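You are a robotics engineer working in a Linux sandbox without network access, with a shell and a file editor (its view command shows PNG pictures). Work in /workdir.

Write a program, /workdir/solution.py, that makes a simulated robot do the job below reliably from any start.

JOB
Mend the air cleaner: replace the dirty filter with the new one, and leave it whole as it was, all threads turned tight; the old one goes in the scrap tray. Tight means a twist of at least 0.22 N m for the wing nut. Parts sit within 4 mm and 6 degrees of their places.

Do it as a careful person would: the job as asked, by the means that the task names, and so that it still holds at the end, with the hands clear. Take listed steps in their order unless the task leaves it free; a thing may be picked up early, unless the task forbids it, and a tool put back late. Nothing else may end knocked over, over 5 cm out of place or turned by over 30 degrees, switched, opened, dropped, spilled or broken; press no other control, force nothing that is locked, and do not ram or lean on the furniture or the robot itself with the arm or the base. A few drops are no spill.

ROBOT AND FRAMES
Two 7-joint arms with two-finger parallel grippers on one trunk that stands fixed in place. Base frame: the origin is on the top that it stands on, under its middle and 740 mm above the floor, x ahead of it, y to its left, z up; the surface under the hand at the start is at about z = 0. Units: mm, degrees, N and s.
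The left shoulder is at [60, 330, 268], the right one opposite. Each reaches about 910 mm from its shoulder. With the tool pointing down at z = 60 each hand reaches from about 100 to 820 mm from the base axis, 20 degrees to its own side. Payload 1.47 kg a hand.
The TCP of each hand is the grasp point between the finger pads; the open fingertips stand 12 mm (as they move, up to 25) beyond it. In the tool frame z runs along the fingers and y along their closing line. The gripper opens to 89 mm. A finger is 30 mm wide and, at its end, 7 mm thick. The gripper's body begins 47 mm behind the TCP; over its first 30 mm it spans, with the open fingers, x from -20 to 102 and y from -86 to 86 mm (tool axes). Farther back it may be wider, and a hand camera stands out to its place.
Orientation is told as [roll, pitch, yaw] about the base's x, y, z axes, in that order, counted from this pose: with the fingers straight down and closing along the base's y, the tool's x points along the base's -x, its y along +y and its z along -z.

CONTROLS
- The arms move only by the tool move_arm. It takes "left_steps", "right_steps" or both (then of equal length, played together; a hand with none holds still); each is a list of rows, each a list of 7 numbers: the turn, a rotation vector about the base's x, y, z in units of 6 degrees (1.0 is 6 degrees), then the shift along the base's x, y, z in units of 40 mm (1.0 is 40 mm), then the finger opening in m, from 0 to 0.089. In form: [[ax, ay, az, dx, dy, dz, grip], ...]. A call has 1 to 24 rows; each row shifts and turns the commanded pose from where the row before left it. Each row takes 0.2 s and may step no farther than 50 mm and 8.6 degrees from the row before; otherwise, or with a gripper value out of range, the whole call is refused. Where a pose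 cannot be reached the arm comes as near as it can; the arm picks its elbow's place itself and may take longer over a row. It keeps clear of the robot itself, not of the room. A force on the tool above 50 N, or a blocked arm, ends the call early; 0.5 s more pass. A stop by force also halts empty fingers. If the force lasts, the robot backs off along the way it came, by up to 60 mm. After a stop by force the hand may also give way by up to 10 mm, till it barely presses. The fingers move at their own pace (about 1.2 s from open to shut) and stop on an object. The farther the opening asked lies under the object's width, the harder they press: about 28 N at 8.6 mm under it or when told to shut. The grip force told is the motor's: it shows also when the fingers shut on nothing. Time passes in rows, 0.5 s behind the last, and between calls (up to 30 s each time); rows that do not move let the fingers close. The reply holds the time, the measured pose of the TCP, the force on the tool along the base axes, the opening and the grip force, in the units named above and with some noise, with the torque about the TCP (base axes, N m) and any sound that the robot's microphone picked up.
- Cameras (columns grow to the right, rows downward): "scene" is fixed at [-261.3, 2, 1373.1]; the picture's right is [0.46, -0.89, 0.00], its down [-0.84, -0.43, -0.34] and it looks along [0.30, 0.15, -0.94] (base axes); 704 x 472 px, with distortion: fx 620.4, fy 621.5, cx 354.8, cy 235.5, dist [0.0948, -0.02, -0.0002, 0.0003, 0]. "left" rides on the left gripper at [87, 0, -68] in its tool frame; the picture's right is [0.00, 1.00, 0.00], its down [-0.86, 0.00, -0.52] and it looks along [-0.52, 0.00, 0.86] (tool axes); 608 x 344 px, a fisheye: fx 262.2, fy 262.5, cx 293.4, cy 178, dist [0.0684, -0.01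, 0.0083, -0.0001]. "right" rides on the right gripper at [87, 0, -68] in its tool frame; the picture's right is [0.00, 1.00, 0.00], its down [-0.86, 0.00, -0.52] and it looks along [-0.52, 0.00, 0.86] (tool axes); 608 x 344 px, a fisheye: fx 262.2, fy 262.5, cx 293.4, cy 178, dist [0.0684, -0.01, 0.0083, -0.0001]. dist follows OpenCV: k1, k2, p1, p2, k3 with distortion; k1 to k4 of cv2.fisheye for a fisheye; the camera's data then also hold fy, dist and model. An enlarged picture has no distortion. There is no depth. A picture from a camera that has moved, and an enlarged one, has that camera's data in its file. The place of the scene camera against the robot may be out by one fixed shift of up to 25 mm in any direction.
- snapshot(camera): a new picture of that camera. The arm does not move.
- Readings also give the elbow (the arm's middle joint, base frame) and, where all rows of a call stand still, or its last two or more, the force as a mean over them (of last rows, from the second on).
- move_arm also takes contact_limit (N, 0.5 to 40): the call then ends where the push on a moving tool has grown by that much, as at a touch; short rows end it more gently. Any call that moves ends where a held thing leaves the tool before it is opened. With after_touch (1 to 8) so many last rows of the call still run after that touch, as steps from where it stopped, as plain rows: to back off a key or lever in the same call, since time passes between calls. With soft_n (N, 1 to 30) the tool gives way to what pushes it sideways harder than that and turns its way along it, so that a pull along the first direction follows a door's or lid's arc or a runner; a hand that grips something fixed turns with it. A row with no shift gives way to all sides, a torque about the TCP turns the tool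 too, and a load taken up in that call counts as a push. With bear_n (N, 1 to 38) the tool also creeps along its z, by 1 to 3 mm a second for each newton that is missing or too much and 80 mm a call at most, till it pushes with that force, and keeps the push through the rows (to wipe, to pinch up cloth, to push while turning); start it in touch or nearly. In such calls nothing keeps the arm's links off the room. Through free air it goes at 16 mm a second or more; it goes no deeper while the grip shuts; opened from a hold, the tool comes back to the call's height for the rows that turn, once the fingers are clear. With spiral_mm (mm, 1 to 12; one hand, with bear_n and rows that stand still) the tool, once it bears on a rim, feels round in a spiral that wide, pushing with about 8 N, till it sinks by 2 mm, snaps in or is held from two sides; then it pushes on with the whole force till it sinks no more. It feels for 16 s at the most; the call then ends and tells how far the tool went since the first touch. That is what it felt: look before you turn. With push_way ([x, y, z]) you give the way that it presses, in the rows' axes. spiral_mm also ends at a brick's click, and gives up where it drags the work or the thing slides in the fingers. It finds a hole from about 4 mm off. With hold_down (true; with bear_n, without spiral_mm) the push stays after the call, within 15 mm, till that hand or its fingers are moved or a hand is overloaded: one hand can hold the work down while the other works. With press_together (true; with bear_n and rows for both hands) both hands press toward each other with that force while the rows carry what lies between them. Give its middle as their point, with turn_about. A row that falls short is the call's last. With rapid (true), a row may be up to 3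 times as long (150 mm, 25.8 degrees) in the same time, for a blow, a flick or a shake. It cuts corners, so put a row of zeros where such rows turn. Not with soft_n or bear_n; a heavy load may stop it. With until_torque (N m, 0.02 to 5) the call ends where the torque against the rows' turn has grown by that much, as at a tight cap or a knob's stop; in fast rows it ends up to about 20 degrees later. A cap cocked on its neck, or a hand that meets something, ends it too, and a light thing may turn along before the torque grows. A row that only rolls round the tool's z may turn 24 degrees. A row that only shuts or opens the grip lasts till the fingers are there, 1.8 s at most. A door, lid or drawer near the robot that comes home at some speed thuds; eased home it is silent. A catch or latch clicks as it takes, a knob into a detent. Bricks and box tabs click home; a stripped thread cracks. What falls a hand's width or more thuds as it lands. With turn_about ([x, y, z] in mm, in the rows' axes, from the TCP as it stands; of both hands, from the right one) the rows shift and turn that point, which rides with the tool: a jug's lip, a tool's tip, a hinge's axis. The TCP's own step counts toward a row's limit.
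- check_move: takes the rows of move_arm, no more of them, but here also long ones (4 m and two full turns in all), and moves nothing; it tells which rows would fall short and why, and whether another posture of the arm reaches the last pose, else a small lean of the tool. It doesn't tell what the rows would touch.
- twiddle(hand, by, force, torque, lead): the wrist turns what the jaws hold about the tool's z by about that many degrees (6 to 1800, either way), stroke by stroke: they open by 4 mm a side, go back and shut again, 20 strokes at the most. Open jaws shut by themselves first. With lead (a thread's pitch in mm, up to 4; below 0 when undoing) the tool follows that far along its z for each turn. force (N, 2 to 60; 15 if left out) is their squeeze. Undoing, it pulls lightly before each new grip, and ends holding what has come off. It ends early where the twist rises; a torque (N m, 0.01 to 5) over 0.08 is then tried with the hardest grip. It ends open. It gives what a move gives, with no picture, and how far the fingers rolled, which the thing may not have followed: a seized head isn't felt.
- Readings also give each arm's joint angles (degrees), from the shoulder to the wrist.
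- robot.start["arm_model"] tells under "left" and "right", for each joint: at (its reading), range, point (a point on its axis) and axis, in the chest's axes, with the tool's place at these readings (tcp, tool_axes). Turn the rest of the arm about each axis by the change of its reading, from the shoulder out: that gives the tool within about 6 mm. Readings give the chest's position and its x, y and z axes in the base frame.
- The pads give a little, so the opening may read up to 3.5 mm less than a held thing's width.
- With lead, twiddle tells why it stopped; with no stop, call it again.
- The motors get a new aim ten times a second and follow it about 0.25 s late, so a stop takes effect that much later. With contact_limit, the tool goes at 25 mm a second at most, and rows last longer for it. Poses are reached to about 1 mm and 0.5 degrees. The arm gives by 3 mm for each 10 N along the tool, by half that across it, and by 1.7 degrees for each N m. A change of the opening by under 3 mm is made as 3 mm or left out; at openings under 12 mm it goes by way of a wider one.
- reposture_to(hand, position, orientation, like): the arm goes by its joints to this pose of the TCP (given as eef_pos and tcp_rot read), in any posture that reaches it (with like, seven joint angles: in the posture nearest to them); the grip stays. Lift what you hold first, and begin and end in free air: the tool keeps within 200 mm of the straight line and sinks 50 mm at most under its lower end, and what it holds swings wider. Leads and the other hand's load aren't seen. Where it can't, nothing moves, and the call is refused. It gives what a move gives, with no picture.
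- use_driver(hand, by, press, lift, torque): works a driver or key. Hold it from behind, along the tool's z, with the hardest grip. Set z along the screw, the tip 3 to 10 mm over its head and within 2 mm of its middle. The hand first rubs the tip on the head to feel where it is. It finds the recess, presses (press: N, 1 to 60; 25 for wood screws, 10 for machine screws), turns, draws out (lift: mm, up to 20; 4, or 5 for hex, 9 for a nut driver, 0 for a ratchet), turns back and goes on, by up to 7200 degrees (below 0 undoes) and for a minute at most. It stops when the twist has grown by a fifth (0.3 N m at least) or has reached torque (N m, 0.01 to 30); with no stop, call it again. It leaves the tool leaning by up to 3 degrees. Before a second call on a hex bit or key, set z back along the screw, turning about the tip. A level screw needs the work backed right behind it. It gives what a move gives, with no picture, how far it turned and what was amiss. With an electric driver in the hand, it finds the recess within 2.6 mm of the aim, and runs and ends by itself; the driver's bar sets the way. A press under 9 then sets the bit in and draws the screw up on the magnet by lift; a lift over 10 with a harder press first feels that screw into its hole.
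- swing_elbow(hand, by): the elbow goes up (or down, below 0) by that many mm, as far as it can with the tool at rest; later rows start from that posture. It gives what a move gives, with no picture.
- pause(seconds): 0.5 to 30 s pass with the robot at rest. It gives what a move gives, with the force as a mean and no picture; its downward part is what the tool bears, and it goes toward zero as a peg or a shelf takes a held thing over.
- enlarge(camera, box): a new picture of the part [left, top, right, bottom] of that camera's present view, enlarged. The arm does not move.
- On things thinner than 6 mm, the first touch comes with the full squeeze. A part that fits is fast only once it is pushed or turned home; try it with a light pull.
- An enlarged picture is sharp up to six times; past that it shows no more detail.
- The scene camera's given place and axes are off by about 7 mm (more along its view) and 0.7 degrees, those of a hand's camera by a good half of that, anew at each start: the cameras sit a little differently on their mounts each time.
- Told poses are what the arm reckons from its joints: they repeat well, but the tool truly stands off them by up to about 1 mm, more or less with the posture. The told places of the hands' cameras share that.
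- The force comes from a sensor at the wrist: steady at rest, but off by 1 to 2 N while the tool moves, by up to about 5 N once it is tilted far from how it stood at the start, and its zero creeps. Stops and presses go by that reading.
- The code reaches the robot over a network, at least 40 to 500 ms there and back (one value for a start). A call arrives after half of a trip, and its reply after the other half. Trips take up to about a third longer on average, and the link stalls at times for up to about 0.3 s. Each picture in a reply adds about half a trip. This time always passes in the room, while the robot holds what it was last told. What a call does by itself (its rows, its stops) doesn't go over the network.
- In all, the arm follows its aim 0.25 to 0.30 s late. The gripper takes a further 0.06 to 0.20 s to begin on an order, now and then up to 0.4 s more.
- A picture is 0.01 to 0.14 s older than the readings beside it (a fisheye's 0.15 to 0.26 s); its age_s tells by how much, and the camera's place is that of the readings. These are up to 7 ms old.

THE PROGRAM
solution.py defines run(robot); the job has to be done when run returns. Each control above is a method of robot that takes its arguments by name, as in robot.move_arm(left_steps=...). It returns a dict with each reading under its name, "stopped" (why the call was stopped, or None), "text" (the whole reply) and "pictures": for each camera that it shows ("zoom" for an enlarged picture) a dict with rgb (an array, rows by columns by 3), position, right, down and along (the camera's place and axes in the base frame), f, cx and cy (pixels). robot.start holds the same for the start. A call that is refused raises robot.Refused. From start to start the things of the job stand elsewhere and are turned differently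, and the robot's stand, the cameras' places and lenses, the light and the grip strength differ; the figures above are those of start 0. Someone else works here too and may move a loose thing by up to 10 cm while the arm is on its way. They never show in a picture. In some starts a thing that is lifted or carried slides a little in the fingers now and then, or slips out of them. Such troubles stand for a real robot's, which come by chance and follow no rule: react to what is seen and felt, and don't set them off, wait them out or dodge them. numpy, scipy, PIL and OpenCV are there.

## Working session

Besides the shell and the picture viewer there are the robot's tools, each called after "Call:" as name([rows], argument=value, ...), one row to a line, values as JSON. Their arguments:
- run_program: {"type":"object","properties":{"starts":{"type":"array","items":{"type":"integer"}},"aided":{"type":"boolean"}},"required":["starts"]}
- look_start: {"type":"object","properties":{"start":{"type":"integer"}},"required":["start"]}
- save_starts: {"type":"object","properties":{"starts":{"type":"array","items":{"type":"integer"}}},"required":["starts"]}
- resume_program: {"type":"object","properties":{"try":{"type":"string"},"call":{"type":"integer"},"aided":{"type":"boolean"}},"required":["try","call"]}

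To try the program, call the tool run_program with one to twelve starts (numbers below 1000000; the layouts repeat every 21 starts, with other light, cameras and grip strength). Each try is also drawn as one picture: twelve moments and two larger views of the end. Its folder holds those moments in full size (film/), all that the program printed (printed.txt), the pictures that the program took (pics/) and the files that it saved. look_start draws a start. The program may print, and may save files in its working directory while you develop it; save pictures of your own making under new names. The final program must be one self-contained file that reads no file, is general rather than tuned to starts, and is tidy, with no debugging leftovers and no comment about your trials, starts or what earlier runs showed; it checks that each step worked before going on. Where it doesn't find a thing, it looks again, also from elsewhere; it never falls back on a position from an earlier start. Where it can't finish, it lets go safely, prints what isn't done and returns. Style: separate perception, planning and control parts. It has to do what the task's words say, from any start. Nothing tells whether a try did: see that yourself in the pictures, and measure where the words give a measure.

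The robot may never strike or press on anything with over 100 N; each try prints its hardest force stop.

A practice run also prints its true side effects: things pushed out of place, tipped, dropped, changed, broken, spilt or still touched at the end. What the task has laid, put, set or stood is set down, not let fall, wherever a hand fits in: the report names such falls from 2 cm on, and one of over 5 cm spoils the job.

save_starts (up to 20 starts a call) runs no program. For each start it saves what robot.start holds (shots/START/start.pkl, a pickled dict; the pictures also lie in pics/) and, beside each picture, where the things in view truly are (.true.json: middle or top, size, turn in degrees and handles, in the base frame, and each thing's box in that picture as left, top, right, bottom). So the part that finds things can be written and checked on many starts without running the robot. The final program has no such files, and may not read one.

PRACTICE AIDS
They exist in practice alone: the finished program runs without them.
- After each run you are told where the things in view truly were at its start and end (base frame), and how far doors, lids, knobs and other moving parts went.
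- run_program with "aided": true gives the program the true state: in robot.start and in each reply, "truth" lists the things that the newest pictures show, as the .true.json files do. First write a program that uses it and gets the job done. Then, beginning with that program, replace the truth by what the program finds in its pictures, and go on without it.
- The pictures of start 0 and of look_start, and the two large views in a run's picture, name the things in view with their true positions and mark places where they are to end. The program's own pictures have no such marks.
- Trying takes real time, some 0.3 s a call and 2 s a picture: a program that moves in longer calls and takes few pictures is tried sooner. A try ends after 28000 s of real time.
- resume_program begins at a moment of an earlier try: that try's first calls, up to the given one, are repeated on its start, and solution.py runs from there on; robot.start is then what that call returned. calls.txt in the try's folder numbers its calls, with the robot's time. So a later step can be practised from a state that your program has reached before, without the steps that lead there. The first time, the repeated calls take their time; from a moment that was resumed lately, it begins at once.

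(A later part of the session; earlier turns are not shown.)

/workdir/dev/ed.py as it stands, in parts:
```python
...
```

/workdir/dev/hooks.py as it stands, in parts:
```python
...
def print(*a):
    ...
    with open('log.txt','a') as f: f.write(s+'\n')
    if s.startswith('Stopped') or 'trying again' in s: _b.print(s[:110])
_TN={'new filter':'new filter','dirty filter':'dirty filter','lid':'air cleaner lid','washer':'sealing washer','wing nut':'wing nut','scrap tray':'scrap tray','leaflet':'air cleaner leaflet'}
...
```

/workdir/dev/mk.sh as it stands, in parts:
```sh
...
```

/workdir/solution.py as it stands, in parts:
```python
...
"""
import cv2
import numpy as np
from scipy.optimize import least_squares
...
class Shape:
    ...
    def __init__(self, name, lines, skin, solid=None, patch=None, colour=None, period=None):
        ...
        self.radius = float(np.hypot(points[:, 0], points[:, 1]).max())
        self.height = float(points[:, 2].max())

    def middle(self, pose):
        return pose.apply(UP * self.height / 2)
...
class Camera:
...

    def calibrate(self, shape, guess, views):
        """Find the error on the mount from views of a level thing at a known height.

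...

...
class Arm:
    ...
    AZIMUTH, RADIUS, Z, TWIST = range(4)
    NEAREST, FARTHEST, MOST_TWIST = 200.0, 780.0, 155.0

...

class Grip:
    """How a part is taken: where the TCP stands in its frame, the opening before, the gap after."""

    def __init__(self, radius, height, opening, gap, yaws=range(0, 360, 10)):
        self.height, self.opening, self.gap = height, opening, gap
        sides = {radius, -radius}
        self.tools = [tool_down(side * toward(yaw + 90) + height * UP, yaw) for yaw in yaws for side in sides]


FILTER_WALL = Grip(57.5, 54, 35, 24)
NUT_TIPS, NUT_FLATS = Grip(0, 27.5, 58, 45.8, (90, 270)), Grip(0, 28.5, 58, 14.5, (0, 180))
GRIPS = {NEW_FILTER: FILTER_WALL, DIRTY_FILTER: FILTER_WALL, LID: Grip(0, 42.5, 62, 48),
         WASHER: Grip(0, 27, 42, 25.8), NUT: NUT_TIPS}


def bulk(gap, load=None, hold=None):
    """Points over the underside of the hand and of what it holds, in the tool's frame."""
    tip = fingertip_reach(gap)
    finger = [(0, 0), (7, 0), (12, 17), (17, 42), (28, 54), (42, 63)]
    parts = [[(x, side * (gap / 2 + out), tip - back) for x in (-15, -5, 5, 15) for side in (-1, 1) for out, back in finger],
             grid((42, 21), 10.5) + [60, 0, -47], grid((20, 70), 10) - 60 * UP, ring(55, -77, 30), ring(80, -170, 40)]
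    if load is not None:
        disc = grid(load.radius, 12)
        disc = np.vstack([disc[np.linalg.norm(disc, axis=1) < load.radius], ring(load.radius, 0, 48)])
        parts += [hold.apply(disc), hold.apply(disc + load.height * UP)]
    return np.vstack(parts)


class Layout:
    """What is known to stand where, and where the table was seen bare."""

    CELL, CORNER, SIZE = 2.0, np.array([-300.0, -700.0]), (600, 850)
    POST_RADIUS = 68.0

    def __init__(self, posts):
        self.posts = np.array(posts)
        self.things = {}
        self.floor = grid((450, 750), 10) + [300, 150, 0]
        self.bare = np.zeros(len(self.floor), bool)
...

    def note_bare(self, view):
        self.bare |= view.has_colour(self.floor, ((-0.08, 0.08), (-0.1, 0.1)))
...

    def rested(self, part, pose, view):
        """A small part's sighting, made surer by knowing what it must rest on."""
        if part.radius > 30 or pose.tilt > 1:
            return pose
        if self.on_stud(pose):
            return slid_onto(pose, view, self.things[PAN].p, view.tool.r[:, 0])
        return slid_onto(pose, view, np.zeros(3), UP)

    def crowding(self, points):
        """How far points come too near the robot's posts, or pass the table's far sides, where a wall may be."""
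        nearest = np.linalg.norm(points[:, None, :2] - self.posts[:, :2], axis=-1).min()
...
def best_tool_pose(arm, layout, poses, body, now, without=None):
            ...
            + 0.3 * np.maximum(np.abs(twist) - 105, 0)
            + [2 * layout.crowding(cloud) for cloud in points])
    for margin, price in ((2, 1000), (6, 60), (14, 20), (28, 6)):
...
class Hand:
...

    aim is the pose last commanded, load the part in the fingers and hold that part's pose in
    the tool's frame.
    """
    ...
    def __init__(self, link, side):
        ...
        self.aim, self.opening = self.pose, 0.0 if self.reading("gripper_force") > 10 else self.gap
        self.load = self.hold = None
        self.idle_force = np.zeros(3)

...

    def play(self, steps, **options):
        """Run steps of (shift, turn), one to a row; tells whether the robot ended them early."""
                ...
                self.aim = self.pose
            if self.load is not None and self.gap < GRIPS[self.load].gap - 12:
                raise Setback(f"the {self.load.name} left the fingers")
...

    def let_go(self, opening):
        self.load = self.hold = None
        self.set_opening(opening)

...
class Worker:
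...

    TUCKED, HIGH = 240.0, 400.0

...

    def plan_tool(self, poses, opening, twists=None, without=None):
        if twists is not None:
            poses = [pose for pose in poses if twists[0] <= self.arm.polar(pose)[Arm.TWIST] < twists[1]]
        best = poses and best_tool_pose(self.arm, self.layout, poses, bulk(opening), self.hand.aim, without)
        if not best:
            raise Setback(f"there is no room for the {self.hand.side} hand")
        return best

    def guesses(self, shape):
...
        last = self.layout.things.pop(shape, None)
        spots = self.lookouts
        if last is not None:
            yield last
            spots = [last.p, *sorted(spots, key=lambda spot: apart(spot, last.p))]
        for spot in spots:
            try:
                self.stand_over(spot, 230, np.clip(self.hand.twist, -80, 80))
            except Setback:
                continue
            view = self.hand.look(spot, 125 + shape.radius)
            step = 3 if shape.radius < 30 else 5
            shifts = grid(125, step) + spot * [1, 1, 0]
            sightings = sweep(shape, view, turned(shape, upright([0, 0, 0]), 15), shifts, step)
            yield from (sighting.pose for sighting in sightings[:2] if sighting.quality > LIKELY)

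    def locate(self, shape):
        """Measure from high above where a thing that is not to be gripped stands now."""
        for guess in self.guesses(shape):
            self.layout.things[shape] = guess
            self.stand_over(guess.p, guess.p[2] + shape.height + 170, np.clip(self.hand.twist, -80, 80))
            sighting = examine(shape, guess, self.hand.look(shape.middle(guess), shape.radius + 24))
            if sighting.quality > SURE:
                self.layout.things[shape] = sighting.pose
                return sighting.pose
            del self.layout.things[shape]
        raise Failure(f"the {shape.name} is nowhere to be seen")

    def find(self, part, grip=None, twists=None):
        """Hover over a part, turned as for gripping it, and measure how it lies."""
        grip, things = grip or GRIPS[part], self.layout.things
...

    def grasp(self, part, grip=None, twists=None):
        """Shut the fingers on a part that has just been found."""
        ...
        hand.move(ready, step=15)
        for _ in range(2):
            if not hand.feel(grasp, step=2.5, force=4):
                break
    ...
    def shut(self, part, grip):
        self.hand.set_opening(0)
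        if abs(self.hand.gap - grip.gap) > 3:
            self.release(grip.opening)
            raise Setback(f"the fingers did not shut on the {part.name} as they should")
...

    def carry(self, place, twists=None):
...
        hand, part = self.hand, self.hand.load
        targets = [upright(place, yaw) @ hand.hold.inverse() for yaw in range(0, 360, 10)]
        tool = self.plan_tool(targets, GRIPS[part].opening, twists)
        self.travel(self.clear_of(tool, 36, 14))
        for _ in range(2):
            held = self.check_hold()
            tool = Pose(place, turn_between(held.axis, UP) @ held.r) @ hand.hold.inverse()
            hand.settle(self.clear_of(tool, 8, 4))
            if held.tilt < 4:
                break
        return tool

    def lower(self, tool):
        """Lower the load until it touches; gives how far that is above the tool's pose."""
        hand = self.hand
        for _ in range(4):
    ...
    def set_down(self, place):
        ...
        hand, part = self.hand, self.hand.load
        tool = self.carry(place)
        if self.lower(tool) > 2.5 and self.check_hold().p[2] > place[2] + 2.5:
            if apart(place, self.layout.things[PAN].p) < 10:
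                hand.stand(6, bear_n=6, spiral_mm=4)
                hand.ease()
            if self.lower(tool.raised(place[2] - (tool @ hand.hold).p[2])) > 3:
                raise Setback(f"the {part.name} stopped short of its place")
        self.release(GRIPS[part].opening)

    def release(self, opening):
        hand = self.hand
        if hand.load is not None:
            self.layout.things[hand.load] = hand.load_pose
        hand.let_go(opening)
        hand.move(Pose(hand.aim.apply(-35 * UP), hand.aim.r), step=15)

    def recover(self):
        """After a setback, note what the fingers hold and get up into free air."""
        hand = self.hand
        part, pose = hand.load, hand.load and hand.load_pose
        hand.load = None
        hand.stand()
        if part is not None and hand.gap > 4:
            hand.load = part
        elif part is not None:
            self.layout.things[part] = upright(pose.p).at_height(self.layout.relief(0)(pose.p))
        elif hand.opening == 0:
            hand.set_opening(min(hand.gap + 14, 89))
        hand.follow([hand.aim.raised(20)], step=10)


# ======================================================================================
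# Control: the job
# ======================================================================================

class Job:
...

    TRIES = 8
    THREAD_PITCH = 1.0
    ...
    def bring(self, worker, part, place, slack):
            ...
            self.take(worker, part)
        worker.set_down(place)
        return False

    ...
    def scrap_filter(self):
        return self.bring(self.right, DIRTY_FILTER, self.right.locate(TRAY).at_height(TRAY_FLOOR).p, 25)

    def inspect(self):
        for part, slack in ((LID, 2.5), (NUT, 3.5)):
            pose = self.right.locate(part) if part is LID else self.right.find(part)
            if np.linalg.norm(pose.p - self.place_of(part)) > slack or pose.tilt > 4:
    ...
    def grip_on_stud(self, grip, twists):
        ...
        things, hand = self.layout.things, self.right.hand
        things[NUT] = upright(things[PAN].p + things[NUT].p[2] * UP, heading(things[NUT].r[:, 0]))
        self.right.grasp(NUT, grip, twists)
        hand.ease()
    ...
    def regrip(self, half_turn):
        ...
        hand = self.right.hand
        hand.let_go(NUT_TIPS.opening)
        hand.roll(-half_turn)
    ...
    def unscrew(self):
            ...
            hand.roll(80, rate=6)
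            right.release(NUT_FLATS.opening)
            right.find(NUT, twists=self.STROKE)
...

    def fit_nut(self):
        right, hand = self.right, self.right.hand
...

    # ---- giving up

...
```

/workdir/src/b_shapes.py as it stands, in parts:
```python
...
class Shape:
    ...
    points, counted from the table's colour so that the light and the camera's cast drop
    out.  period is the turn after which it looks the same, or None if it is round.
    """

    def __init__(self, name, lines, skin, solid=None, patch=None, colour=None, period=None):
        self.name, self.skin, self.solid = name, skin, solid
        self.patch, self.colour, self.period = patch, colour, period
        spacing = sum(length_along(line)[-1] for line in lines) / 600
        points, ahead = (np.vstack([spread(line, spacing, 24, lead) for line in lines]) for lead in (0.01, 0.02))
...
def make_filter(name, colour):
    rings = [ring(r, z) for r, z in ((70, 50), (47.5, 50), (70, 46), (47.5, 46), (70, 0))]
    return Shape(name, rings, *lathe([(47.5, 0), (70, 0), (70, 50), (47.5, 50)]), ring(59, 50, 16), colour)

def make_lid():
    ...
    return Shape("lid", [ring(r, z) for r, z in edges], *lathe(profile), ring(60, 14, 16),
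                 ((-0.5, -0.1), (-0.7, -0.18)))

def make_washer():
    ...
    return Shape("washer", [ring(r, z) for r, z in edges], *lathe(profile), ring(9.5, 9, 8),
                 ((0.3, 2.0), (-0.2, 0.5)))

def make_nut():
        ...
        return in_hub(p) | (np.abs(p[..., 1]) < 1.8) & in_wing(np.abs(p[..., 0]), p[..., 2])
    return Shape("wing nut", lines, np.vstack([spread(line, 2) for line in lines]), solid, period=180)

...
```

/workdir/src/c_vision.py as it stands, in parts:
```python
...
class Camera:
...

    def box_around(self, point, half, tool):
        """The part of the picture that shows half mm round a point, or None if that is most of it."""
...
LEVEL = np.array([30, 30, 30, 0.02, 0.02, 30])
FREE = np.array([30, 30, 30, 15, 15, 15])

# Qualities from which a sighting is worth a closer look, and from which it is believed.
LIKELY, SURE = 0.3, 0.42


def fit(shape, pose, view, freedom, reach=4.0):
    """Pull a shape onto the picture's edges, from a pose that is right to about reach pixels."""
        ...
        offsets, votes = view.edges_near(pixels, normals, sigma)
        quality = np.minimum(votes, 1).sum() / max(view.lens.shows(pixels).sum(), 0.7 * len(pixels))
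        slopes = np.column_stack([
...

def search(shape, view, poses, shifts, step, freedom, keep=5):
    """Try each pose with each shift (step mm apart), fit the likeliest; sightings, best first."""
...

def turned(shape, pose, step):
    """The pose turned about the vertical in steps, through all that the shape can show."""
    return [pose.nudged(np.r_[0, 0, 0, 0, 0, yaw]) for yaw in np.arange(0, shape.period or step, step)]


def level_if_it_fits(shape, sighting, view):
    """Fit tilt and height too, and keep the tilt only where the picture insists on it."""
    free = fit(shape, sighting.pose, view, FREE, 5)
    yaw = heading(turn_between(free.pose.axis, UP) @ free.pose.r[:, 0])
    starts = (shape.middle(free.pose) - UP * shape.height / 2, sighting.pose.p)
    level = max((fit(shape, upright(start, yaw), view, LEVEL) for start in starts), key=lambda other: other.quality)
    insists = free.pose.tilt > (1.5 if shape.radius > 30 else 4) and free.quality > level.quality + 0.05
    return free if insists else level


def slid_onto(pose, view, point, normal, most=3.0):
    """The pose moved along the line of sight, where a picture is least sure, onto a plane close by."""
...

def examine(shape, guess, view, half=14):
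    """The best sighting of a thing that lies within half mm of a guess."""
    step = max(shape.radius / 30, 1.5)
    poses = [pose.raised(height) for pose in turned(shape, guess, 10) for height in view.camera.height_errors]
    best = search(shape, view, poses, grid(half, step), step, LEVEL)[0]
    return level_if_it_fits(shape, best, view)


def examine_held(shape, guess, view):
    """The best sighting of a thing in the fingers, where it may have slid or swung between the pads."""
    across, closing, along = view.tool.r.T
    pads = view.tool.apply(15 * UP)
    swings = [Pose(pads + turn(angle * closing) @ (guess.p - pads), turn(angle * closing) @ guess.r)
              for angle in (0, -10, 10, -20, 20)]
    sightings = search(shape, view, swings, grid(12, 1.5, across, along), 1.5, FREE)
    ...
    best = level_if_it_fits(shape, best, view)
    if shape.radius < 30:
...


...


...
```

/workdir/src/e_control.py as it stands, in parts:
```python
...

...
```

```bash
cd /workdir; cp -r src /tmp/src_v1; cat > /tmp/e.py <<'E'
exec(open('/workdir/dev/ed.py').read())
# ---- shapes: attitudes
sub(S,'''    out.  period is the turn after which it looks the same, or None if it is round.
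    """

    def __init__(self, name, lines, skin, solid=None, patch=None, colour=None, period=None):
        self.name, self.skin, self.solid = name, skin, solid
        self.patch, self.colour, self.period = patch, colour, period
''','''    out.  period is the turn after which it looks the same, or None if it is round.  falls
    lists the ways it may lie after a fall, each as a tilt about x and a roll about its own z.
    """

    def __init__(self, name, lines, skin, solid=None, patch=None, colour=None, period=None, falls=()):
        self.name, self.skin, self.solid = name, skin, solid
        self.patch, self.colour, self.period = patch, colour, period
        self.attitudes = [turn(yaw * UP) for yaw in np.arange(0, period or 15, 15)]
        self.attitudes += [turn(yaw * UP) @ turn([tilt, 0, 0]) @ turn(roll * UP) for tilt, roll in falls
                           for yaw in np.linspace(0, 360, int(24 * np.sin(np.radians(tilt))) + 2)[1:]]
''')
sub(S,"ring(59, 50, 16), colour)","ring(59, 50, 16), colour,\n                 falls=[(tilt, 0) for tilt in range(11, 60, 11)])")
sub(S,"((-0.5, -0.1), (-0.7, -0.18)))","((-0.5, -0.1), (-0.7, -0.18)), falls=[(tilt, 0) for tilt in range(9, 50, 9)])")
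sub(S,"((0.3, 2.0), (-0.2, 0.5)))","((0.3, 2.0), (-0.2, 0.5)), falls=[(25, 0), (50, 0), (90, 0)])")
sub(S,"solid, period=180)","solid, period=180,\n                 falls=[(90, -15), (90, 0), (90, 15)])")
# ---- vision
sub(V,"quality = np.minimum(votes, 1).sum() / max(view.lens.shows(pixels).sum(), 0.7 * len(pixels))",
"quality = borne_out(np.minimum(votes, 1), normals) / max(view.lens.shows(pixels).mean(), 0.7)")
sub(V,'''def fit(shape, pose, view, freedom, reach=4.0):''','''def borne_out(hits, normals):
    """The share of edge points that are hits; edges of all directions must add to it, so no stripes pass."""
    def breadth(weights):
        x, y = normals[..., 0], normals[..., 1]
        return (weights * x * x).sum(-1) * (weights * y * y).sum(-1) - (weights * x * y).sum(-1) ** 2
    return np.sqrt(np.maximum(breadth(hits), 0) / np.maximum(breadth(1), 1e-9))


def fit(shape, pose, view, freedom, reach=4.0):''')
between(V,"def search(shape","def turned(",'''def search(shape, view, placings, step, freedom, keep=5):
    """Try each (pose, shifts step mm apart), fit the likeliest; gives sightings, best first."""
    guesses = []
    for pose, shifts in placings:
        shifts = shifts[view.lens.shows(view.project(shape.middle(pose) + shifts))]
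        if not len(shifts):
            continue
        centre = Pose(pose.p + shifts.mean(axis=0), pose.r)
        points, tangents = view.visible_edges(shape, centre, fingers=False)
        pick = np.linspace(0, len(points) - 1, 70).astype(int)
        pixels, normals = view.outline(pose.apply(points[pick]) + shifts[:, None], tangents[pick] @ pose.r.T)
        slack = max(step * view.pixels_per_mm(centre.p), 2.5)
        hits = np.clip(1 - view.edge_distance(pixels, normals) / slack, 0, 1)
        scores = borne_out(np.where(view.lens.shows(pixels), hits, 0.1), normals)
        scores *= colour_share(shape, view, lambda patch: pose.apply(patch) + shifts[:, None])
        for _ in range(3):
            best = int(np.argmax(scores))
            guesses.append((scores[best], Pose(pose.p + shifts[best], pose.r), slack))
            scores[np.linalg.norm(shifts - shifts[best], axis=1) < 2.5 * step] = -1
    guesses.sort(key=lambda guess: -guess[0])
    return best_first(fit(shape, pose, view, freedom, slack) for _, pose, slack in guesses[:keep])


def best_first(sightings):
    return sorted(sightings, key=lambda sighting: -sighting.quality)


def polish(shape, sighting, view):
    """Shake a poor fit loose from the wrong edges."""
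    random, scale = np.random.default_rng(0), np.r_[[0.05 * shape.radius + 0.5] * 3, 5, 5, 5]
    for _ in range(25):
        if sighting.quality > GOOD:
            break
        shaken = fit(shape, sighting.pose.nudged(random.normal(size=6) * scale), view, FREE, 9)
        sighting = best_first([sighting, shaken])[0]
    return sighting


''')
sub(V,'''# Qualities from which a sighting is worth a closer look, and from which it is believed.
LIKELY, SURE = 0.3, 0.42''','''# Qualities from which a sighting is worth a closer look, is believed, and needs no bettering.
LIKELY, SURE, GOOD = 0.3, 0.42, 0.6''')
between(V,"def turned(","def level_if_it_fits",'''def turned(shape, pose, step):
    """The pose turned about its own axis in steps, through all that the shape can show."""
    return [pose @ upright(np.zeros(3), yaw) for yaw in np.arange(0, shape.period or step, step)]


''')
between(V,"def level_if_it_fits","def slid_onto",'''def level_if_it_fits(shape, sighting, view):
    """Fit tilt and height too, and keep the tilt only where the picture insists on it."""
    free = polish(shape, fit(shape, sighting.pose, view, FREE, 5), view)
    yaw = heading(turn_between(free.pose.axis, UP) @ free.pose.r[:, 0])
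    starts = (shape.middle(free.pose) - UP * shape.height / 2, sighting.pose.p)
    level = best_first(fit(shape, upright(start, yaw), view, LEVEL) for start in starts)[0]
    insists = free.pose.tilt > (1.5 if shape.radius > 30 else 4) and free.quality > level.quality + 0.05
    return free if insists else level


''')
between(V,"def examine(shape",None,'''def examine(shape, guess, view, half=14):
    """The best sighting of a thing that lies within half mm of a guess."""
    step = max(shape.radius / 30, 1.5)
    placings = [(pose.raised(height), grid(half, step))
                for pose in turned(shape, guess, 10) for height in view.camera.height_errors]
    sightings = search(shape, view, placings, step, LEVEL if guess.tilt < 4 else FREE)
    return level_if_it_fits(shape, sightings[0], view) if sightings else Sighting(guess, 0.0)


def examine_held(shape, guess, view):
    """The best sighting of a thing in the fingers, where it may have slid or swung between the pads."""
    across, closing, along = view.tool.r.T
    pads = view.tool.apply(15 * UP)
    swings = [Pose(pads + turn(angle * closing) @ (guess.p - pads), turn(angle * closing) @ guess.r)
              for angle in (0, -10, 10, -20, 20)]
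    sightings = search(shape, view, [(pose, grid(12, 1.5, across, along)) for pose in swings], 1.5, FREE)
    best = level_if_it_fits(shape, best_first([fit(shape, guess, view, FREE, 6), *sightings])[0], view)
    if shape.radius < 30:
        best.pose = slid_onto(best.pose, view, guess.p, across)
    return best


def sweep(shape, view, spot, relief):
    """Sightings, best first, of a thing that may lie any way round on the relief near a spot."""
    step = 3 if shape.radius < 30 else 5
    places, placings = grid(125, step) + spot * [1, 1, 0], []
    feet = shape.skin[::len(shape.skin) // 150 + 1]
    for attitude in shape.attitudes:
        pose = Pose(-attitude @ UP * shape.height / 2, attitude)
        points = pose.apply(feet)
        heights = (relief(points + places[:, None]) - points[:, 2]).max(axis=1)
        placings.append((pose, (places + heights[:, None] * UP)[heights < 1.5 * STUD_TOP]))
    distinct = []
    for sighting in search(shape, view, placings, step, ON_SOMETHING, keep=40):
        if len(distinct) < 3 and all(apart(sighting.pose.p, other.pose.p) > 25 for other in distinct):
            distinct.append(sighting)
    if shape.radius > 30:
        distinct = [level_if_it_fits(shape, sighting, view) for sighting in distinct]
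    return best_first(distinct)


def survey_for(shape, views, z, step, yaws=(0,)):
    """Sightings of a thing that stands at height z anywhere before the robot, rated by all the views."""
    placings = [(upright([0, 0, z], yaw), grid((290, 520), step) + [320, 170, 0]) for yaw in yaws]
    freedom = RESTING if views[0].camera.calibrated else LEVEL
    sightings = [sighting for view in views for sighting in search(shape, view, placings, step, freedom)[:2]]
    for sighting in sightings:
        qualities = [fit(shape, sighting.pose, view, freedom, 6).quality for view in views
                     if view.lens.shows(view.project(sighting.pose.apply(shape.points))).mean() > 0.6]
        sighting.quality = sum(qualities) / (len(qualities) + 0.4)
    return best_first(sighting for sighting in sightings if sighting.quality > LIKELY)


''')
between(V,"    @property\n    def on_a_top","    def box_around","")
sub(V,"FREE = np.array([30, 30, 30, 15, 15, 15])","FREE = np.array([30, 30, 30, 15, 15, 15])\nON_SOMETHING = np.array([30, 30, 1, 3, 3, 15])")
E
python3 /tmp/e.py; cat > dev/t8.py <<'E'
exec(open('/workdir/dev/t.py').read())
import re
def camof(run,k=0):
    f=f'/workdir/runs/{run}/log.txt'
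    l=[l for l in open(f) if 'calib [' in l][k]
    n=[float(x) for x in re.findall(r'-?\d+\.?\d*(?:e-?\d+)?',l)]
    c=newcam(Pose(n[3:6],turn(n[6:9])),n[9:11]); c.calibrated=True; return c
def baselayout(parts=(LID,)):
    L=Layout([[60,330,0],[60,-330,0],[0,0,0]]); L.things={PAN:upright([157,170,0]),TRAY:upright([217,-110,0])}
    for p in parts: L.things[p]=upright([157,170,SEAT[p]])
    return L
if __name__=='__main__':
    cam=camof('024_start13'); v=mkview(loadpic('/workdir/runs/024_start13/pics/207_zoom'),cam,58)
    L=baselayout((LID,WASHER)); t=time.time()
    ss=sweep(NUT,v,np.array([310,33,0.]),L.relief(0)); print([desc(s) for s in ss],time.time()-t)
    sheet([draw(v,*[(NUT,s.pose) for s in ss])],cols=1,w=608)
E
python3 dev/t8.py; python3 dev/t7.py | grep -v png | cut -c1-150
```

```text
['[294.84  55.56  -0.4 ] tilt 2.9 yaw 66.9 q 0.81', '[405.83 156.75  -0.24] tilt 3.2 yaw 48.3 q 0.58', '[398.83  99.29   7.99] tilt 90.8 yaw 176.4 q 0.54'] 9.346097946166992
(1.6, 3.6, -12.8) ['[153.68 171.27  45.08] tilt 0.0 yaw 1.9 q 0.58', '[160.08 169.22  43.93] tilt 0.0 yaw -2.7 q 0.57', '[170.56 157.01  56.3 ] tilt 0
    [156.24 169.44  55.2 ] [  1.73   3.59 -12.28] [0.13 0.12 0.04] 1.8 [[-0.1, -0.0, -0.1], [0.1, -0.1, -0.1], [-0.2, -0.0, 0.2], [0.1, 0.1, -0.1]]
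(8, -8, -24) ['[165.2  185.27  40.46] tilt 0.0 yaw -2.0 q 0.45', '[138.05 177.56  41.55] tilt 0.0 yaw 1.9 q 0.44', '[467.49 143.72  49.9 ] tilt 0.0 ya
    [156.23 169.44  55.2 ] [  1.73   3.59 -12.28] [0.13 0.12 0.04] 1.9 [[-0.1, -0.0, -0.1], [0.1, -0.1, -0.1], [-0.2, -0.0, 0.2], [0.1, 0.1, -0.1]]
(-8, 8, 24) ['[176.91 161.52  74.63] tilt 0.0 yaw 0.4 q 0.44', '[176.28 161.95  74.1 ] tilt 0.0 yaw 1.4 q 0.44', '[152.36 145.98  72.94] tilt 0.0 yaw 
    [156.24 169.44  55.2 ] [  1.73   3.6  -12.28] [0.13 0.12 0.04] 1.8 [[-0.1, -0.0, -0.1], [0.1, -0.1, -0.1], [-0.2, -0.0, 0.2], [0.1, 0.1, -0.1]]
(10, 10, 0) ['[169.45 157.98  51.51] tilt 0.0 yaw -2.1 q 0.44', '[165.66 179.77  52.61] tilt 0.0 yaw 0.5 q 0.44', '[169.57 177.96  56.38] tilt 0.0 yaw
    [156.23 169.44  55.2 ] [  1.73   3.59 -12.28] [0.13 0.12 0.04] 1.8 [[-0.1, -0.0, -0.1], [0.2, -0.1, -0.1], [-0.2, -0.0, 0.2], [0.1, 0.1, -0.1]]
(-2, -1.3, 4.8) ['[161.21 165.62  63.41] tilt 0.0 yaw -2.6 q 0.53', '[157.2  166.57  63.92] tilt 0.0 yaw -2.0 q 0.53', '[161.16 161.78  68.64] tilt 0.
    [157.56 168.84  55.2 ] [-2.13 -1.03  4.8 ] [0.31 0.03 0.05] 1.7 [[-0.0, 0.0, 0.1], [0.1, -0.0, -0.1], [-0.1, -0.0, -0.1], [0.0, 0.0, 0.1]]
(8, -8, -24) ['[138.4  176.82  40.42] tilt 0.0 yaw -1.5 q 0.40', '[165.61 187.76  43.08] tilt 0.0 yaw -1.1 q 0.40', '[167.82 158.42  70.  ] tilt 0.0 y
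    [157.56 168.84  55.2 ] [-2.13 -1.01  4.8 ] [0.31 0.03 0.05] 1.9 [[-0.0, 0.0, 0.1], [0.1, -0.0, -0.1], [-0.1, -0.0, -0.1], [0.0, 0.1, 0.1]]
(-8, 8, 24) ['[142.47 168.78  29.3 ] tilt 0.0 yaw -5.3 q 0.53', '[176.98 161.02  72.97] tilt 0.0 yaw 0.5 q 0.40', '[152.72 148.22  75.46] tilt 0.0 yaw
    [157.56 168.84  55.2 ] [-2.13 -1.03  4.8 ] [0.31 0.03 0.06] 2.0 [[-0.0, 0.0, 0.1], [0.1, -0.0, -0.1], [-0.1, -0.0, -0.1], [0.0, 0.0, 0.1]]
(10, 10, 0) ['[166.21 178.96  51.55] tilt 0.0 yaw -1.5 q 0.53', '[169.8  160.44  53.98] tilt 0.0 yaw -1.7 q 0.52', '[171.84 157.85  56.51] tilt 0.0 ya
    [157.56 168.84  55.2 ] [-2.14 -1.03  4.8 ] [0.31 0.03 0.06] 1.9 [[-0.0, 0.0, 0.1], [0.1, -0.0, -0.1], [-0.1, -0.0, -0.1], [0.0, 0.0, 0.1]]
```

```bash
cd /workdir; cat > /tmp/e.py <<'E'
exec(open('/workdir/dev/ed.py').read())
between(V,"def sweep(shape","    distinct = []",'''def sweep(shape, view, spot, reliefs):
    """Sightings, best first, of a thing that may lie any way round on one of some reliefs near a spot."""
    step = 3 if shape.small else 5
    places, placings = grid(125, step) + spot * [1, 1, 0], []
    for attitude, relief in itertools.product(shape.attitudes, reliefs):
        pose = Pose(-attitude @ UP * shape.height / 2, attitude)
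        feet = pose.apply(shape.skin[::len(shape.skin) // 150 + 1])
        heights = (relief(feet + places[:, None]) - feet[:, 2]).max(axis=1)
        placings.append((pose, (places + heights[:, None] * UP)[heights < 1.5 * STUD_TOP]))
''')
sub(G,"import cv2\n","import itertools\n\nimport cv2\n")
sub(V,"if shape.radius > 30:","if not shape.small:")
sub(V,"(1.5 if shape.radius > 30 else 4)","(4 if shape.small else 1.5)")
sub(V,"if shape.radius < 30:","if shape.small:")
sub(S,"        self.height = float(points[:, 2].max())\n","        self.height = float(points[:, 2].max())\n        self.small = self.radius < 30\n")
between(P,"class Grip:","def bulk(",'''class Grip:
    """A way to take a part: the opening before, the gap after, and where the TCP stands in its frame.

    A small part that has toppled is pinched at the height given as pinch, with the fingers down.
    """

    def __init__(self, opening, gap, height, pinch=None, radius=0.0, yaws=range(0, 360, 10)):
        self.opening, self.gap, self.height, self.pinch = opening, gap, height, pinch
        self.local = [tool_down(side * toward(yaw + 90) + height * UP, yaw) for yaw in yaws for side in {radius, -radius}]

    def tools(self, pose):
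        """The tool poses for a part that lies so."""
        along_axis = [pose @ tool for tool in self.local]
        if self.pinch is None or pose.tilt < 12:
            return [tool for tool in along_axis if pose.tilt < 55]
        place = pose.apply(self.pinch * UP) + (fingertip_reach(self.gap) - 6.7) * UP + 7 * pose.axis * [1, 1, 0]
        return [tool_down(place, heading(tool.r[:, 1]) - 90) for tool in along_axis
                if abs(tool.r[2, 1]) < 0.35 and tool.r[2, 0] < 0.4]


FILTER_WALL = Grip(35, 24, 54, radius=57.5)
NUT_TIPS, NUT_FLATS = Grip(58, 45.8, 27.5, 17.3, yaws=(90, 270)), Grip(58, 14.5, 28.5, 10, yaws=(0, 180))
GRIPS = {NEW_FILTER: [FILTER_WALL], DIRTY_FILTER: [FILTER_WALL], LID: [Grip(62, 48, 42.5)],
         WASHER: [Grip(42, 25.8, 27, 4.5)], NUT: [NUT_TIPS, NUT_FLATS, Grip(28, 14.5, 28.5, 10, yaws=(0, 180))]}
MOST_LEAN = 70.0


def standing(part, hold, place, yaw):
    """The tool pose that stands a held part on a place, as upright as the hand can lean for it."""
    tool = turn(yaw * UP) @ hold.r.T
    lean = turn_vector(turn_between(-UP, tool[:, 2]))
    attitude = turn(lean * (MOST_LEAN / max(np.linalg.norm(lean), MOST_LEAN) - 1)) @ turn(yaw * UP)
    return Pose(place - (part.skin @ attitude[2]).min() * UP, attitude) @ hold.inverse()


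''')
sub(P,"""        self.things = {}
""","""        self.things, self.traces = {}, {}
""")
sub(P,"""    def note_bare(self""","""    def lose(self, shape):
        \"\"\"Stop counting on a thing's place, but keep it as the spot to search from.\"\"\"
        if shape in self.things:
            self.traces[shape] = self.things.pop(shape).p

    def note_bare(self""")
between(P,"    def rested(self","    def crowding",'''    def rested(self, part, pose, view):
        """A small part's sighting, made surer by knowing what it must rest on."""
        if not part.small:
            return pose
        if self.on_stud(pose):
            return slid_onto(pose, view, self.things[PAN].p, view.tool.r[:, 0])
        skin = pose.apply(part.skin)
        return slid_onto(pose, view, pose.raised((self.relief(2, part)(skin) - skin[:, 2]).max()).p, UP)

''')
sub(P,"""            + [2 * layout.crowding(cloud) for cloud in points])""","""            + np.linalg.norm(polar[:, 4:], axis=1) * (0.2 + np.abs(twist) / 90)
            + [2 * layout.crowding(cloud) for cloud in points])""")
sub(P,"200.0, 780.0, 155.0","200.0, 780.0, 165.0")
# control
sub(C,"""    aim is the pose last commanded, load the part in the fingers and hold that part's pose in
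    the tool's frame.""","""    aim is the pose last commanded, load the part in the fingers, grip the way it was taken
    and hold its pose in the tool's frame.""")
sub(C,"self.load = self.hold = None\n        self.idle","self.load = self.grip = self.hold = None\n        self.idle")
sub(C,"GRIPS[self.load].gap - 12","self.grip.gap - 12")
sub(C,"""    def play(self""","""    @property
    def holds_squarely(self):
        return self.grip is GRIPS[self.load][0] and self.hold.tilt > 174

    def play(self""")
between(K,"    def plan_tool(self","    def calibrate(self",'''    def plan_tool(self, poses, opening, twists=None, without=None):
        if twists is not None:
            poses = [pose for pose in poses if twists[0] <= self.arm.polar(pose)[Arm.TWIST] < twists[1]]
        return poses and best_tool_pose(self.arm, self.layout, poses, bulk(opening), self.hand.aim, without)

    def plan_grasp(self, part, grips=None, twists=None):
        """The first grip for which there is room and its tool pose, or two Nones."""
        for grip in grips or GRIPS[part]:
            tool = self.plan_tool(grip.tools(self.layout.things[part]), grip.opening, twists, part)
            if tool:
                return grip, tool
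        return None, None

    def guesses(self, shape):
        """Where a thing may be: where it was last, then what looks like it round there, then anywhere."""
        layout, spots = self.layout, self.lookouts
        if shape in layout.things:
            yield layout.things[shape]
        layout.lose(shape)
        if shape in layout.traces:
            trace = layout.traces[shape]
            spots = [trace, *sorted(spots, key=lambda spot: apart(spot, trace))]
        for spot in spots:
            self.stand_over(spot, self.SEARCH_HEIGHT, np.clip(self.hand.twist, -80, 80))
            view = self.hand.look(spot * [1, 1, 0], 125 + shape.radius)
            for sighting in sweep(shape, view, spot, [layout.relief(2)] + [layout.relief(8)] * (not shape.small)):
                if sighting.quality > LIKELY:
                    yield sighting.pose
                    layout.things.pop(shape, None)

    def examine_from_above(self, shape, guess, height):
        self.stand_over(guess.p, guess.p[2] + shape.height + height, np.clip(self.hand.twist, -80, 80))
        view = self.hand.look(shape.middle(guess), shape.radius + 24)
        return examine(shape, guess, view), view

    def examine_for_grasp(self, part, guess, twists):
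        grip, tool = self.plan_grasp(part, twists=twists)
        if tool is None:
            return self.examine_from_above(part, guess, 80)
        self.travel(tool.raised(35 + 0.6 * part.radius))
        self.hand.set_opening(grip.opening)
        view = self.hand.look(part.middle(guess), part.radius + 24)
        return examine(part, guess, view), view

    def find(self, shape, twists=None, to_grip=True):
        """Measure how a thing lies; one that is to be gripped is seen with the hand turned for that."""
        things = self.layout.things
        for guess in self.guesses(shape):
            for _ in range(3):
                things[shape] = guess
                sighting, view = (self.examine_for_grasp(shape, guess, twists) if to_grip
                                  else self.examine_from_above(shape, guess, 170))
                if sighting.quality < SURE:
                    break
                things[shape] = self.layout.rested(shape, sighting.pose, view)
                if np.linalg.norm(things[shape].p - guess.p) < 8 and abs(things[shape].tilt - guess.tilt) < 8:
                    return things[shape]
                guess = things[shape]
        raise Failure(f"the {shape.name} is nowhere to be seen")

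''')
sub(K,"TUCKED, HIGH = 240.0, 400.0","TUCKED, SEARCH_HEIGHT, HIGH = 240.0, 230.0, 400.0")
between(K,"    def grasp(self","        for _ in range(2):\n            if not hand.feel(grasp",'''    def grasp(self, part, grips=None, twists=None):
        """Shut the fingers on a part that has just been found."""
        hand, (grip, grasp) = self.hand, self.plan_grasp(part, grips, twists)
        if grasp is None:
            raise Setback(f"there is no room to grip the {part.name}")
        tallest = grasp.local(self.layout.things[part].apply(part.skin))[:, 2].min()
        ready = Pose(grasp.apply(UP * (tallest - 32)), grasp.r)
        if np.linalg.norm(turn_vector(ready.r @ hand.aim.r.T)) > 25:
            self.travel(ready)
        hand.set_opening(grip.opening)
        hand.move(ready, step=15)
''')
sub(K,"""        self.hand.set_opening(0)
""","""        self.hand.grip = grip
        self.hand.set_opening(0)
""")
sub(K,"self.release(grip.opening)","self.release()")
between(K,"    def carry(self","    def lower(self",'''    def carry(self, place, twists=None):
        """Bring the load level over a place; gives the tool's pose for setting it there."""
        hand, part = self.hand, self.hand.load
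        tool = self.plan_tool([standing(part, hand.hold, place, yaw) for yaw in range(0, 360, 10)],
                              hand.grip.opening, twists)
        if not tool:
            raise Setback(f"there is no room to set down the {part.name}")
        self.travel(self.clear_of(tool, 36, 14))
        for _ in range(2):
            held = self.check_hold()
            tool = standing(part, hand.hold, place, held.yaw)
            hand.settle(self.clear_of(tool, 8, 4))
            if held.tilt < 4:
                break
        return tool

''')
sub(G,'''    @property
    def tilt(self):''','''    @property
    def yaw(self):
        """The heading of x once the tilt is taken out."""
        return heading(turn_between(self.axis, UP) @ self.r[:, 0])

    @property
    def tilt(self):''')
sub(V,"""    yaw = heading(turn_between(free.pose.axis, UP) @ free.pose.r[:, 0])
""","")
sub(V,"upright(start, yaw), view, LEVEL)","upright(start, free.pose.yaw), view, LEVEL)")
between(K,"        tool = self.carry(place)",None,'''        tool = self.carry(place)
        if self.lower(tool) > 2.5:
            tool = standing(part, hand.hold, place, self.check_hold().yaw).at_height(
                standing(part, hand.hold, place, 0).p[2])
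        if hand.pose.p[2] > tool.p[2] + 2.5 and apart(place, self.layout.things[PAN].p) < 10:
            hand.stand(6, bear_n=6, spiral_mm=4)
            hand.ease()
            self.lower(tool)
        if hand.pose.p[2] > tool.p[2] + 4:
            raise Setback(f"the {part.name} stopped short of its place")
        self.release()

    def release(self):
        """Open the fingers and draw them back; a part that was stood down aslant will tip upright."""
        hand = self.hand
        if hand.load is not None:
            self.layout.things[hand.load] = upright(hand.load_pose.p, hand.load_pose.yaw)
        hand.let_go()
        hand.move(Pose(hand.aim.apply(-35 * UP), hand.aim.r), step=15)

    def recover(self):
        """After a setback, note what the fingers hold and get up into free air."""
        hand, part = self.hand, self.hand.load
        hand.load, height = None, hand.aim.p[2] + 20
        hand.stand()
        if part is not None and hand.gap > 4:
            hand.load = part
        elif part is not None:
            self.layout.traces[part], height = hand.load_pose.p, max(height, self.SEARCH_HEIGHT)
        elif hand.opening == 0:
            hand.let_go()
        hand.follow([hand.aim.at_height(height)], step=15)


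''')
sub(K,"""            tool = standing(part, hand.hold, place, self.check_hold().yaw).at_height(
                standing(part, hand.hold, place, 0).p[2])
""","""            yaw = self.check_hold().yaw
            tool = standing(part, hand.hold, place, yaw)
""")
sub(C,"""    def let_go(self, opening):
        self.load = self.hold = None
        self.set_opening(opening)""","""    def let_go(self):
        self.load = self.hold = None
        self.set_opening(self.grip.opening)""")
sub(J,"hand.let_go(NUT_TIPS.opening)","hand.let_go()")
for a in ("NUT_TIPS.opening","NUT_FLATS.opening","min(hand.gap + 14, 89)"): sub(J,"release("+a+")","release()",0)
sub(J,"self.right.grasp(NUT, grip, twists)","self.right.grasp(NUT, [grip], twists)")
sub(J,"heading(things[NUT].r[:, 0])","things[NUT].yaw")
sub(J,"self.right.locate(TRAY).at_height(TRAY_FLOOR).p, 25)","tray.at_height(TRAY_FLOOR).p, 25)")
sub(J,"        return self.bring(self.right, DIRTY_FILTER","        tray = self.right.find(TRAY, to_grip=False) if self.right.hand.load is None else self.layout.things[TRAY]\n        return self.bring(self.right, DIRTY_FILTER")
sub(J,"self.right.locate(part) if part is LID else self.right.find(part)","self.right.find(part, to_grip=part is NUT)")
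sub(J,"        worker.set_down(place)\n","        worker.set_down(self.parking[LID] if part.small and not worker.hand.holds_squarely else place)\n")
between(J,"    def fit_nut(self","    # ---- giving up",'''    def put_nut_on(self):
        """Start the nut on the stud; one that is not held squarely is stood on the table for a new grip."""
        right, hand, high = self.right, self.right.hand, self.STROKE[1]
        if hand.holds_squarely:
            tool = right.carry(self.place_of(NUT), twists=(high - 10, high + 1))
        if not hand.holds_squarely:
            right.set_down(self.parking[LID])
            return
        right.lower(tool)
        self.layout.things[NUT] = hand.load_pose
        self.start_thread()
        self.layout.things[NUT] = upright(self.layout.things[NUT].p, hand.aim.yaw)
        right.release()

    def fit_nut(self):
        right = self.right
        if right.hand.load is None and self.layout.on_stud(right.find(NUT)):
            hold = self.grip_on_stud(NUT_TIPS, self.STROKE)
            self.start_thread()
            self.spin_down(hold)
            return self.layout.on_stud(right.find(NUT)) and self.tighten()
        if right.hand.load is None:
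            self.take(right, NUT)
        self.put_nut_on()
        return False

''')
sub(J,"""        self.layout.things[NUT] = hand.load_pose
        self.start_thread()
        self.layout.things[NUT] = upright(self.layout.things[NUT].p, hand.aim.yaw)
""","""        hold, self.layout.things[NUT] = hand.hold, hand.load_pose
        self.start_thread()
        self.layout.things[NUT] = hand.pose @ hold
""")
sub(J,"TRIES = 8","TRIES = 12")
E
python3 /tmp/e.py; cat > dev/x2.py <<'E'


# ---- drop test: drop PART at random moments of its carry, again and again
import os
def _droptest(robot,part,n,seed):
    job=Job(robot); rng=np.random.default_rng(seed+int(abs(robot.start['right_eef_pos'][0])*10)+int(robot.start['pictures']['scene']['rgb'].sum())%9973)
    armed=[None]; count=[0]; tr=Worker.travel
    def travel(self,goal):
        hand=self.hand
        if hand.load is not None and armed[0] is not None and hand.load is part and hand.holds_squarely and apart(goal.p,hand.aim.p)>100:
            share,armed[0]=armed[0],None
            poses=plan_route(self.arm,self.layout,hand.aim,goal,hand.body,16)
            k=max(int(share*len(poses)),1); hand.move(*poses[:k],step=25); count[0]+=1
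            lp=hand.load_pose; hand.opening=hand.grip.gap+7; load,hand.load=hand.load,None
            hand.stand(1); hand.follow([hand.aim.raised(45)]); hand.set_opening(0); hand.load=load
            print(f'DROP {count[0]} {part.name} from {lp.p}'); _first[0]=True
            raise Setback('(injected)')
        tr(self,goal)
    Worker.travel=travel
    _first=[False]; lk=Hand.look
    def look(self,*a):
        v=lk(self,*a)
        if _first[0]: _first[0]=False; t=_TRUTH.get(_TN[part.name]); print('LANDED',t and (t['centre'],t['tilt'],t['yaw'],t['foot_top_z']))
        return v
    Hand.look=look
    right,left=job.right,job.left
    try:
        for name,worker,attempt in job.steps():
            key={NUT:'take off the wing nut',WASHER:'take off the washer',LID:'take off the lid',DIRTY_FILTER:'put the dirty filter in the scrap tray',NEW_FILTER:'put the new filter in'}[part]
            if name!=key: job.persist(worker,attempt); continue
            if part is NEW_FILTER: home=job.layout.things[part].at_height(0).p
            job.persist(worker,attempt)
            for i in range(n):
                if part is NUT:
                    def there():
                        if right.hand.load is None:
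                            if job.layout.on_stud(right.find(NUT)): return True
                            job.take(right,NUT)
                        job.put_nut_on(); return False
                else: there=lambda: job.seat(worker,part,5)
                back=attempt if part is not NEW_FILTER else lambda: job.bring(left,part,home,20)
                for a in ((there,back) if part is not NEW_FILTER else (back,there)):
                    armed[0]=rng.uniform(.03,.97); job.persist(worker,a); print('RECOVERED')
            break
    except (Failure,Setback) as e: print('Stopped, because',e)
    _b.print('drops',count[0])
E
cat dev/x2.py > dev/x3.py; echo "def run(robot): _droptest(robot,NUT,4,1)" >> dev/x3.py; sed -i "s/or 'trying again' in s: _b.print(s\[:110\])/: _b.print(s[:110])/" dev/hooks.py; dev/mk.sh dev dev/x3.py; python3 -m pyflakes solution.py 2>&1 | head
```

```text
1604 solution.py
python3.13: No module named pyflakes
```

Call:
run_program(starts=[13,19,20], aided=true)

```text
start 13: the program ran to its end; ended at 778 s after 452 calls; force stops 0; side effects: none; picture: runs/025_start13/film.png
truly, at the start (base frame, mm): new filter middle [230.0, 465.0, 25.0], turned -79.0 degrees; air cleaner lid middle [157.0, 170.0, 71.0], turned -90.0 degrees; sealing washer middle [157.0, 170.0, 91.0], turned -90.0 degrees; wing nut middle [157.0, 170.0, 107.0], turned -90.0 degrees; cleaner scrap top [217.0, -110.0, 4.0], turned -90.0 degrees; air cleaner leaflet middle [464.0, 257.0, 133.0], turned -100.0 degrees; scrap tray middle [217.0, -110.0, 20.0], turned -90.0 degrees
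truly, at the end (base frame, mm): new filter middle [230.0, 465.0, 25.0], turned -79.0 degrees; air cleaner lid middle [157.0, 170.0, 71.0], turned -90.0 degrees; sealing washer middle [157.0, 170.0, 91.0], turned -90.0 degrees; wing nut middle [336.0, -7.0, 12.0], turned 61.0 degrees; cleaner scrap top [217.0, -110.0, 4.0], turned -90.0 degrees; scrap tray middle [217.0, -110.0, 20.0], turned -90.0 degrees; air cleaner leaflet middle [464.0, 257.0, 133.0], turned -100.0 degrees
Stopped, because there is no room to grip the wing nut
drops 4

start 19: the program ran to its end; ended at 402 s after 238 calls; force stops 0; side effects: cleaner nut is still touched; picture: runs/025_start19/film.png
truly, at the start (base frame, mm): new filter middle [208.0, 470.0, 25.0], turned -137.0 degrees; air cleaner lid middle [157.0, 170.0, 71.0], turned -90.0 degrees; sealing washer middle [157.0, 170.0, 91.0], turned -90.0 degrees; wing nut middle [157.0, 170.0, 107.0], turned -90.0 degrees; cleaner scrap top [217.0, -110.0, 4.0], turned -90.0 degrees; air cleaner leaflet middle [510.0, 67.0, 133.0], turned -96.0 degrees; scrap tray middle [217.0, -110.0, 20.0], turned -90.0 degrees
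truly, at the end (base frame, mm): new filter middle [208.0, 470.0, 25.0], turned -137.0 degrees; air cleaner lid middle [157.0, 170.0, 71.0], turned -90.0 degrees; sealing washer middle [157.0, 170.0, 91.0], turned -90.0 degrees; wing nut middle [429.0, -261.0, 47.0], turned 99.0 degrees; cleaner scrap top [217.0, -110.0, 4.0], turned -90.0 degrees; scrap tray middle [217.0, -110.0, 20.0], turned -90.0 degrees; air cleaner leaflet middle [510.0, 67.0, 133.0], turned -96.0 degrees
Stopped, because the right hand did not get where it was sent
drops 1

start 20: the program ran to its end; ended at 660 s after 334 calls; force stops 0; side effects: none; picture: runs/025_start20/film.png
truly, at the start (base frame, mm): new filter middle [270.0, 377.0, 25.0], turned -49.0 degrees; air cleaner lid middle [157.0, 170.0, 71.0], turned -90.0 degrees; sealing washer middle [157.0, 170.0, 91.0], turned -90.0 degrees; wing nut middle [157.0, 170.0, 107.0], turned -90.0 degrees; cleaner scrap top [217.0, -110.0, 4.0], turned -90.0 degrees; air cleaner leaflet middle [526.0, 161.0, 133.0], turned -92.0 degrees; scrap tray middle [217.0, -110.0, 20.0], turned -90.0 degrees
truly, at the end (base frame, mm): new filter middle [270.0, 377.0, 25.0], turned -49.0 degrees; air cleaner lid middle [157.0, 170.0, 71.0], turned -90.0 degrees; sealing washer middle [157.0, 170.0, 91.0], turned -89.0 degrees; wing nut middle [271.0, 176.0, 14.0], turned 1.0 degrees; cleaner scrap top [217.0, -110.0, 4.0], turned -90.0 degrees; air cleaner leaflet middle [526.0, 161.0, 133.0], turned -92.0 degrees; scrap tray middle [217.0, -110.0, 20.0], turned -90.0 degrees
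Stopped, because there is no room to grip the wing nut
drops 1
```

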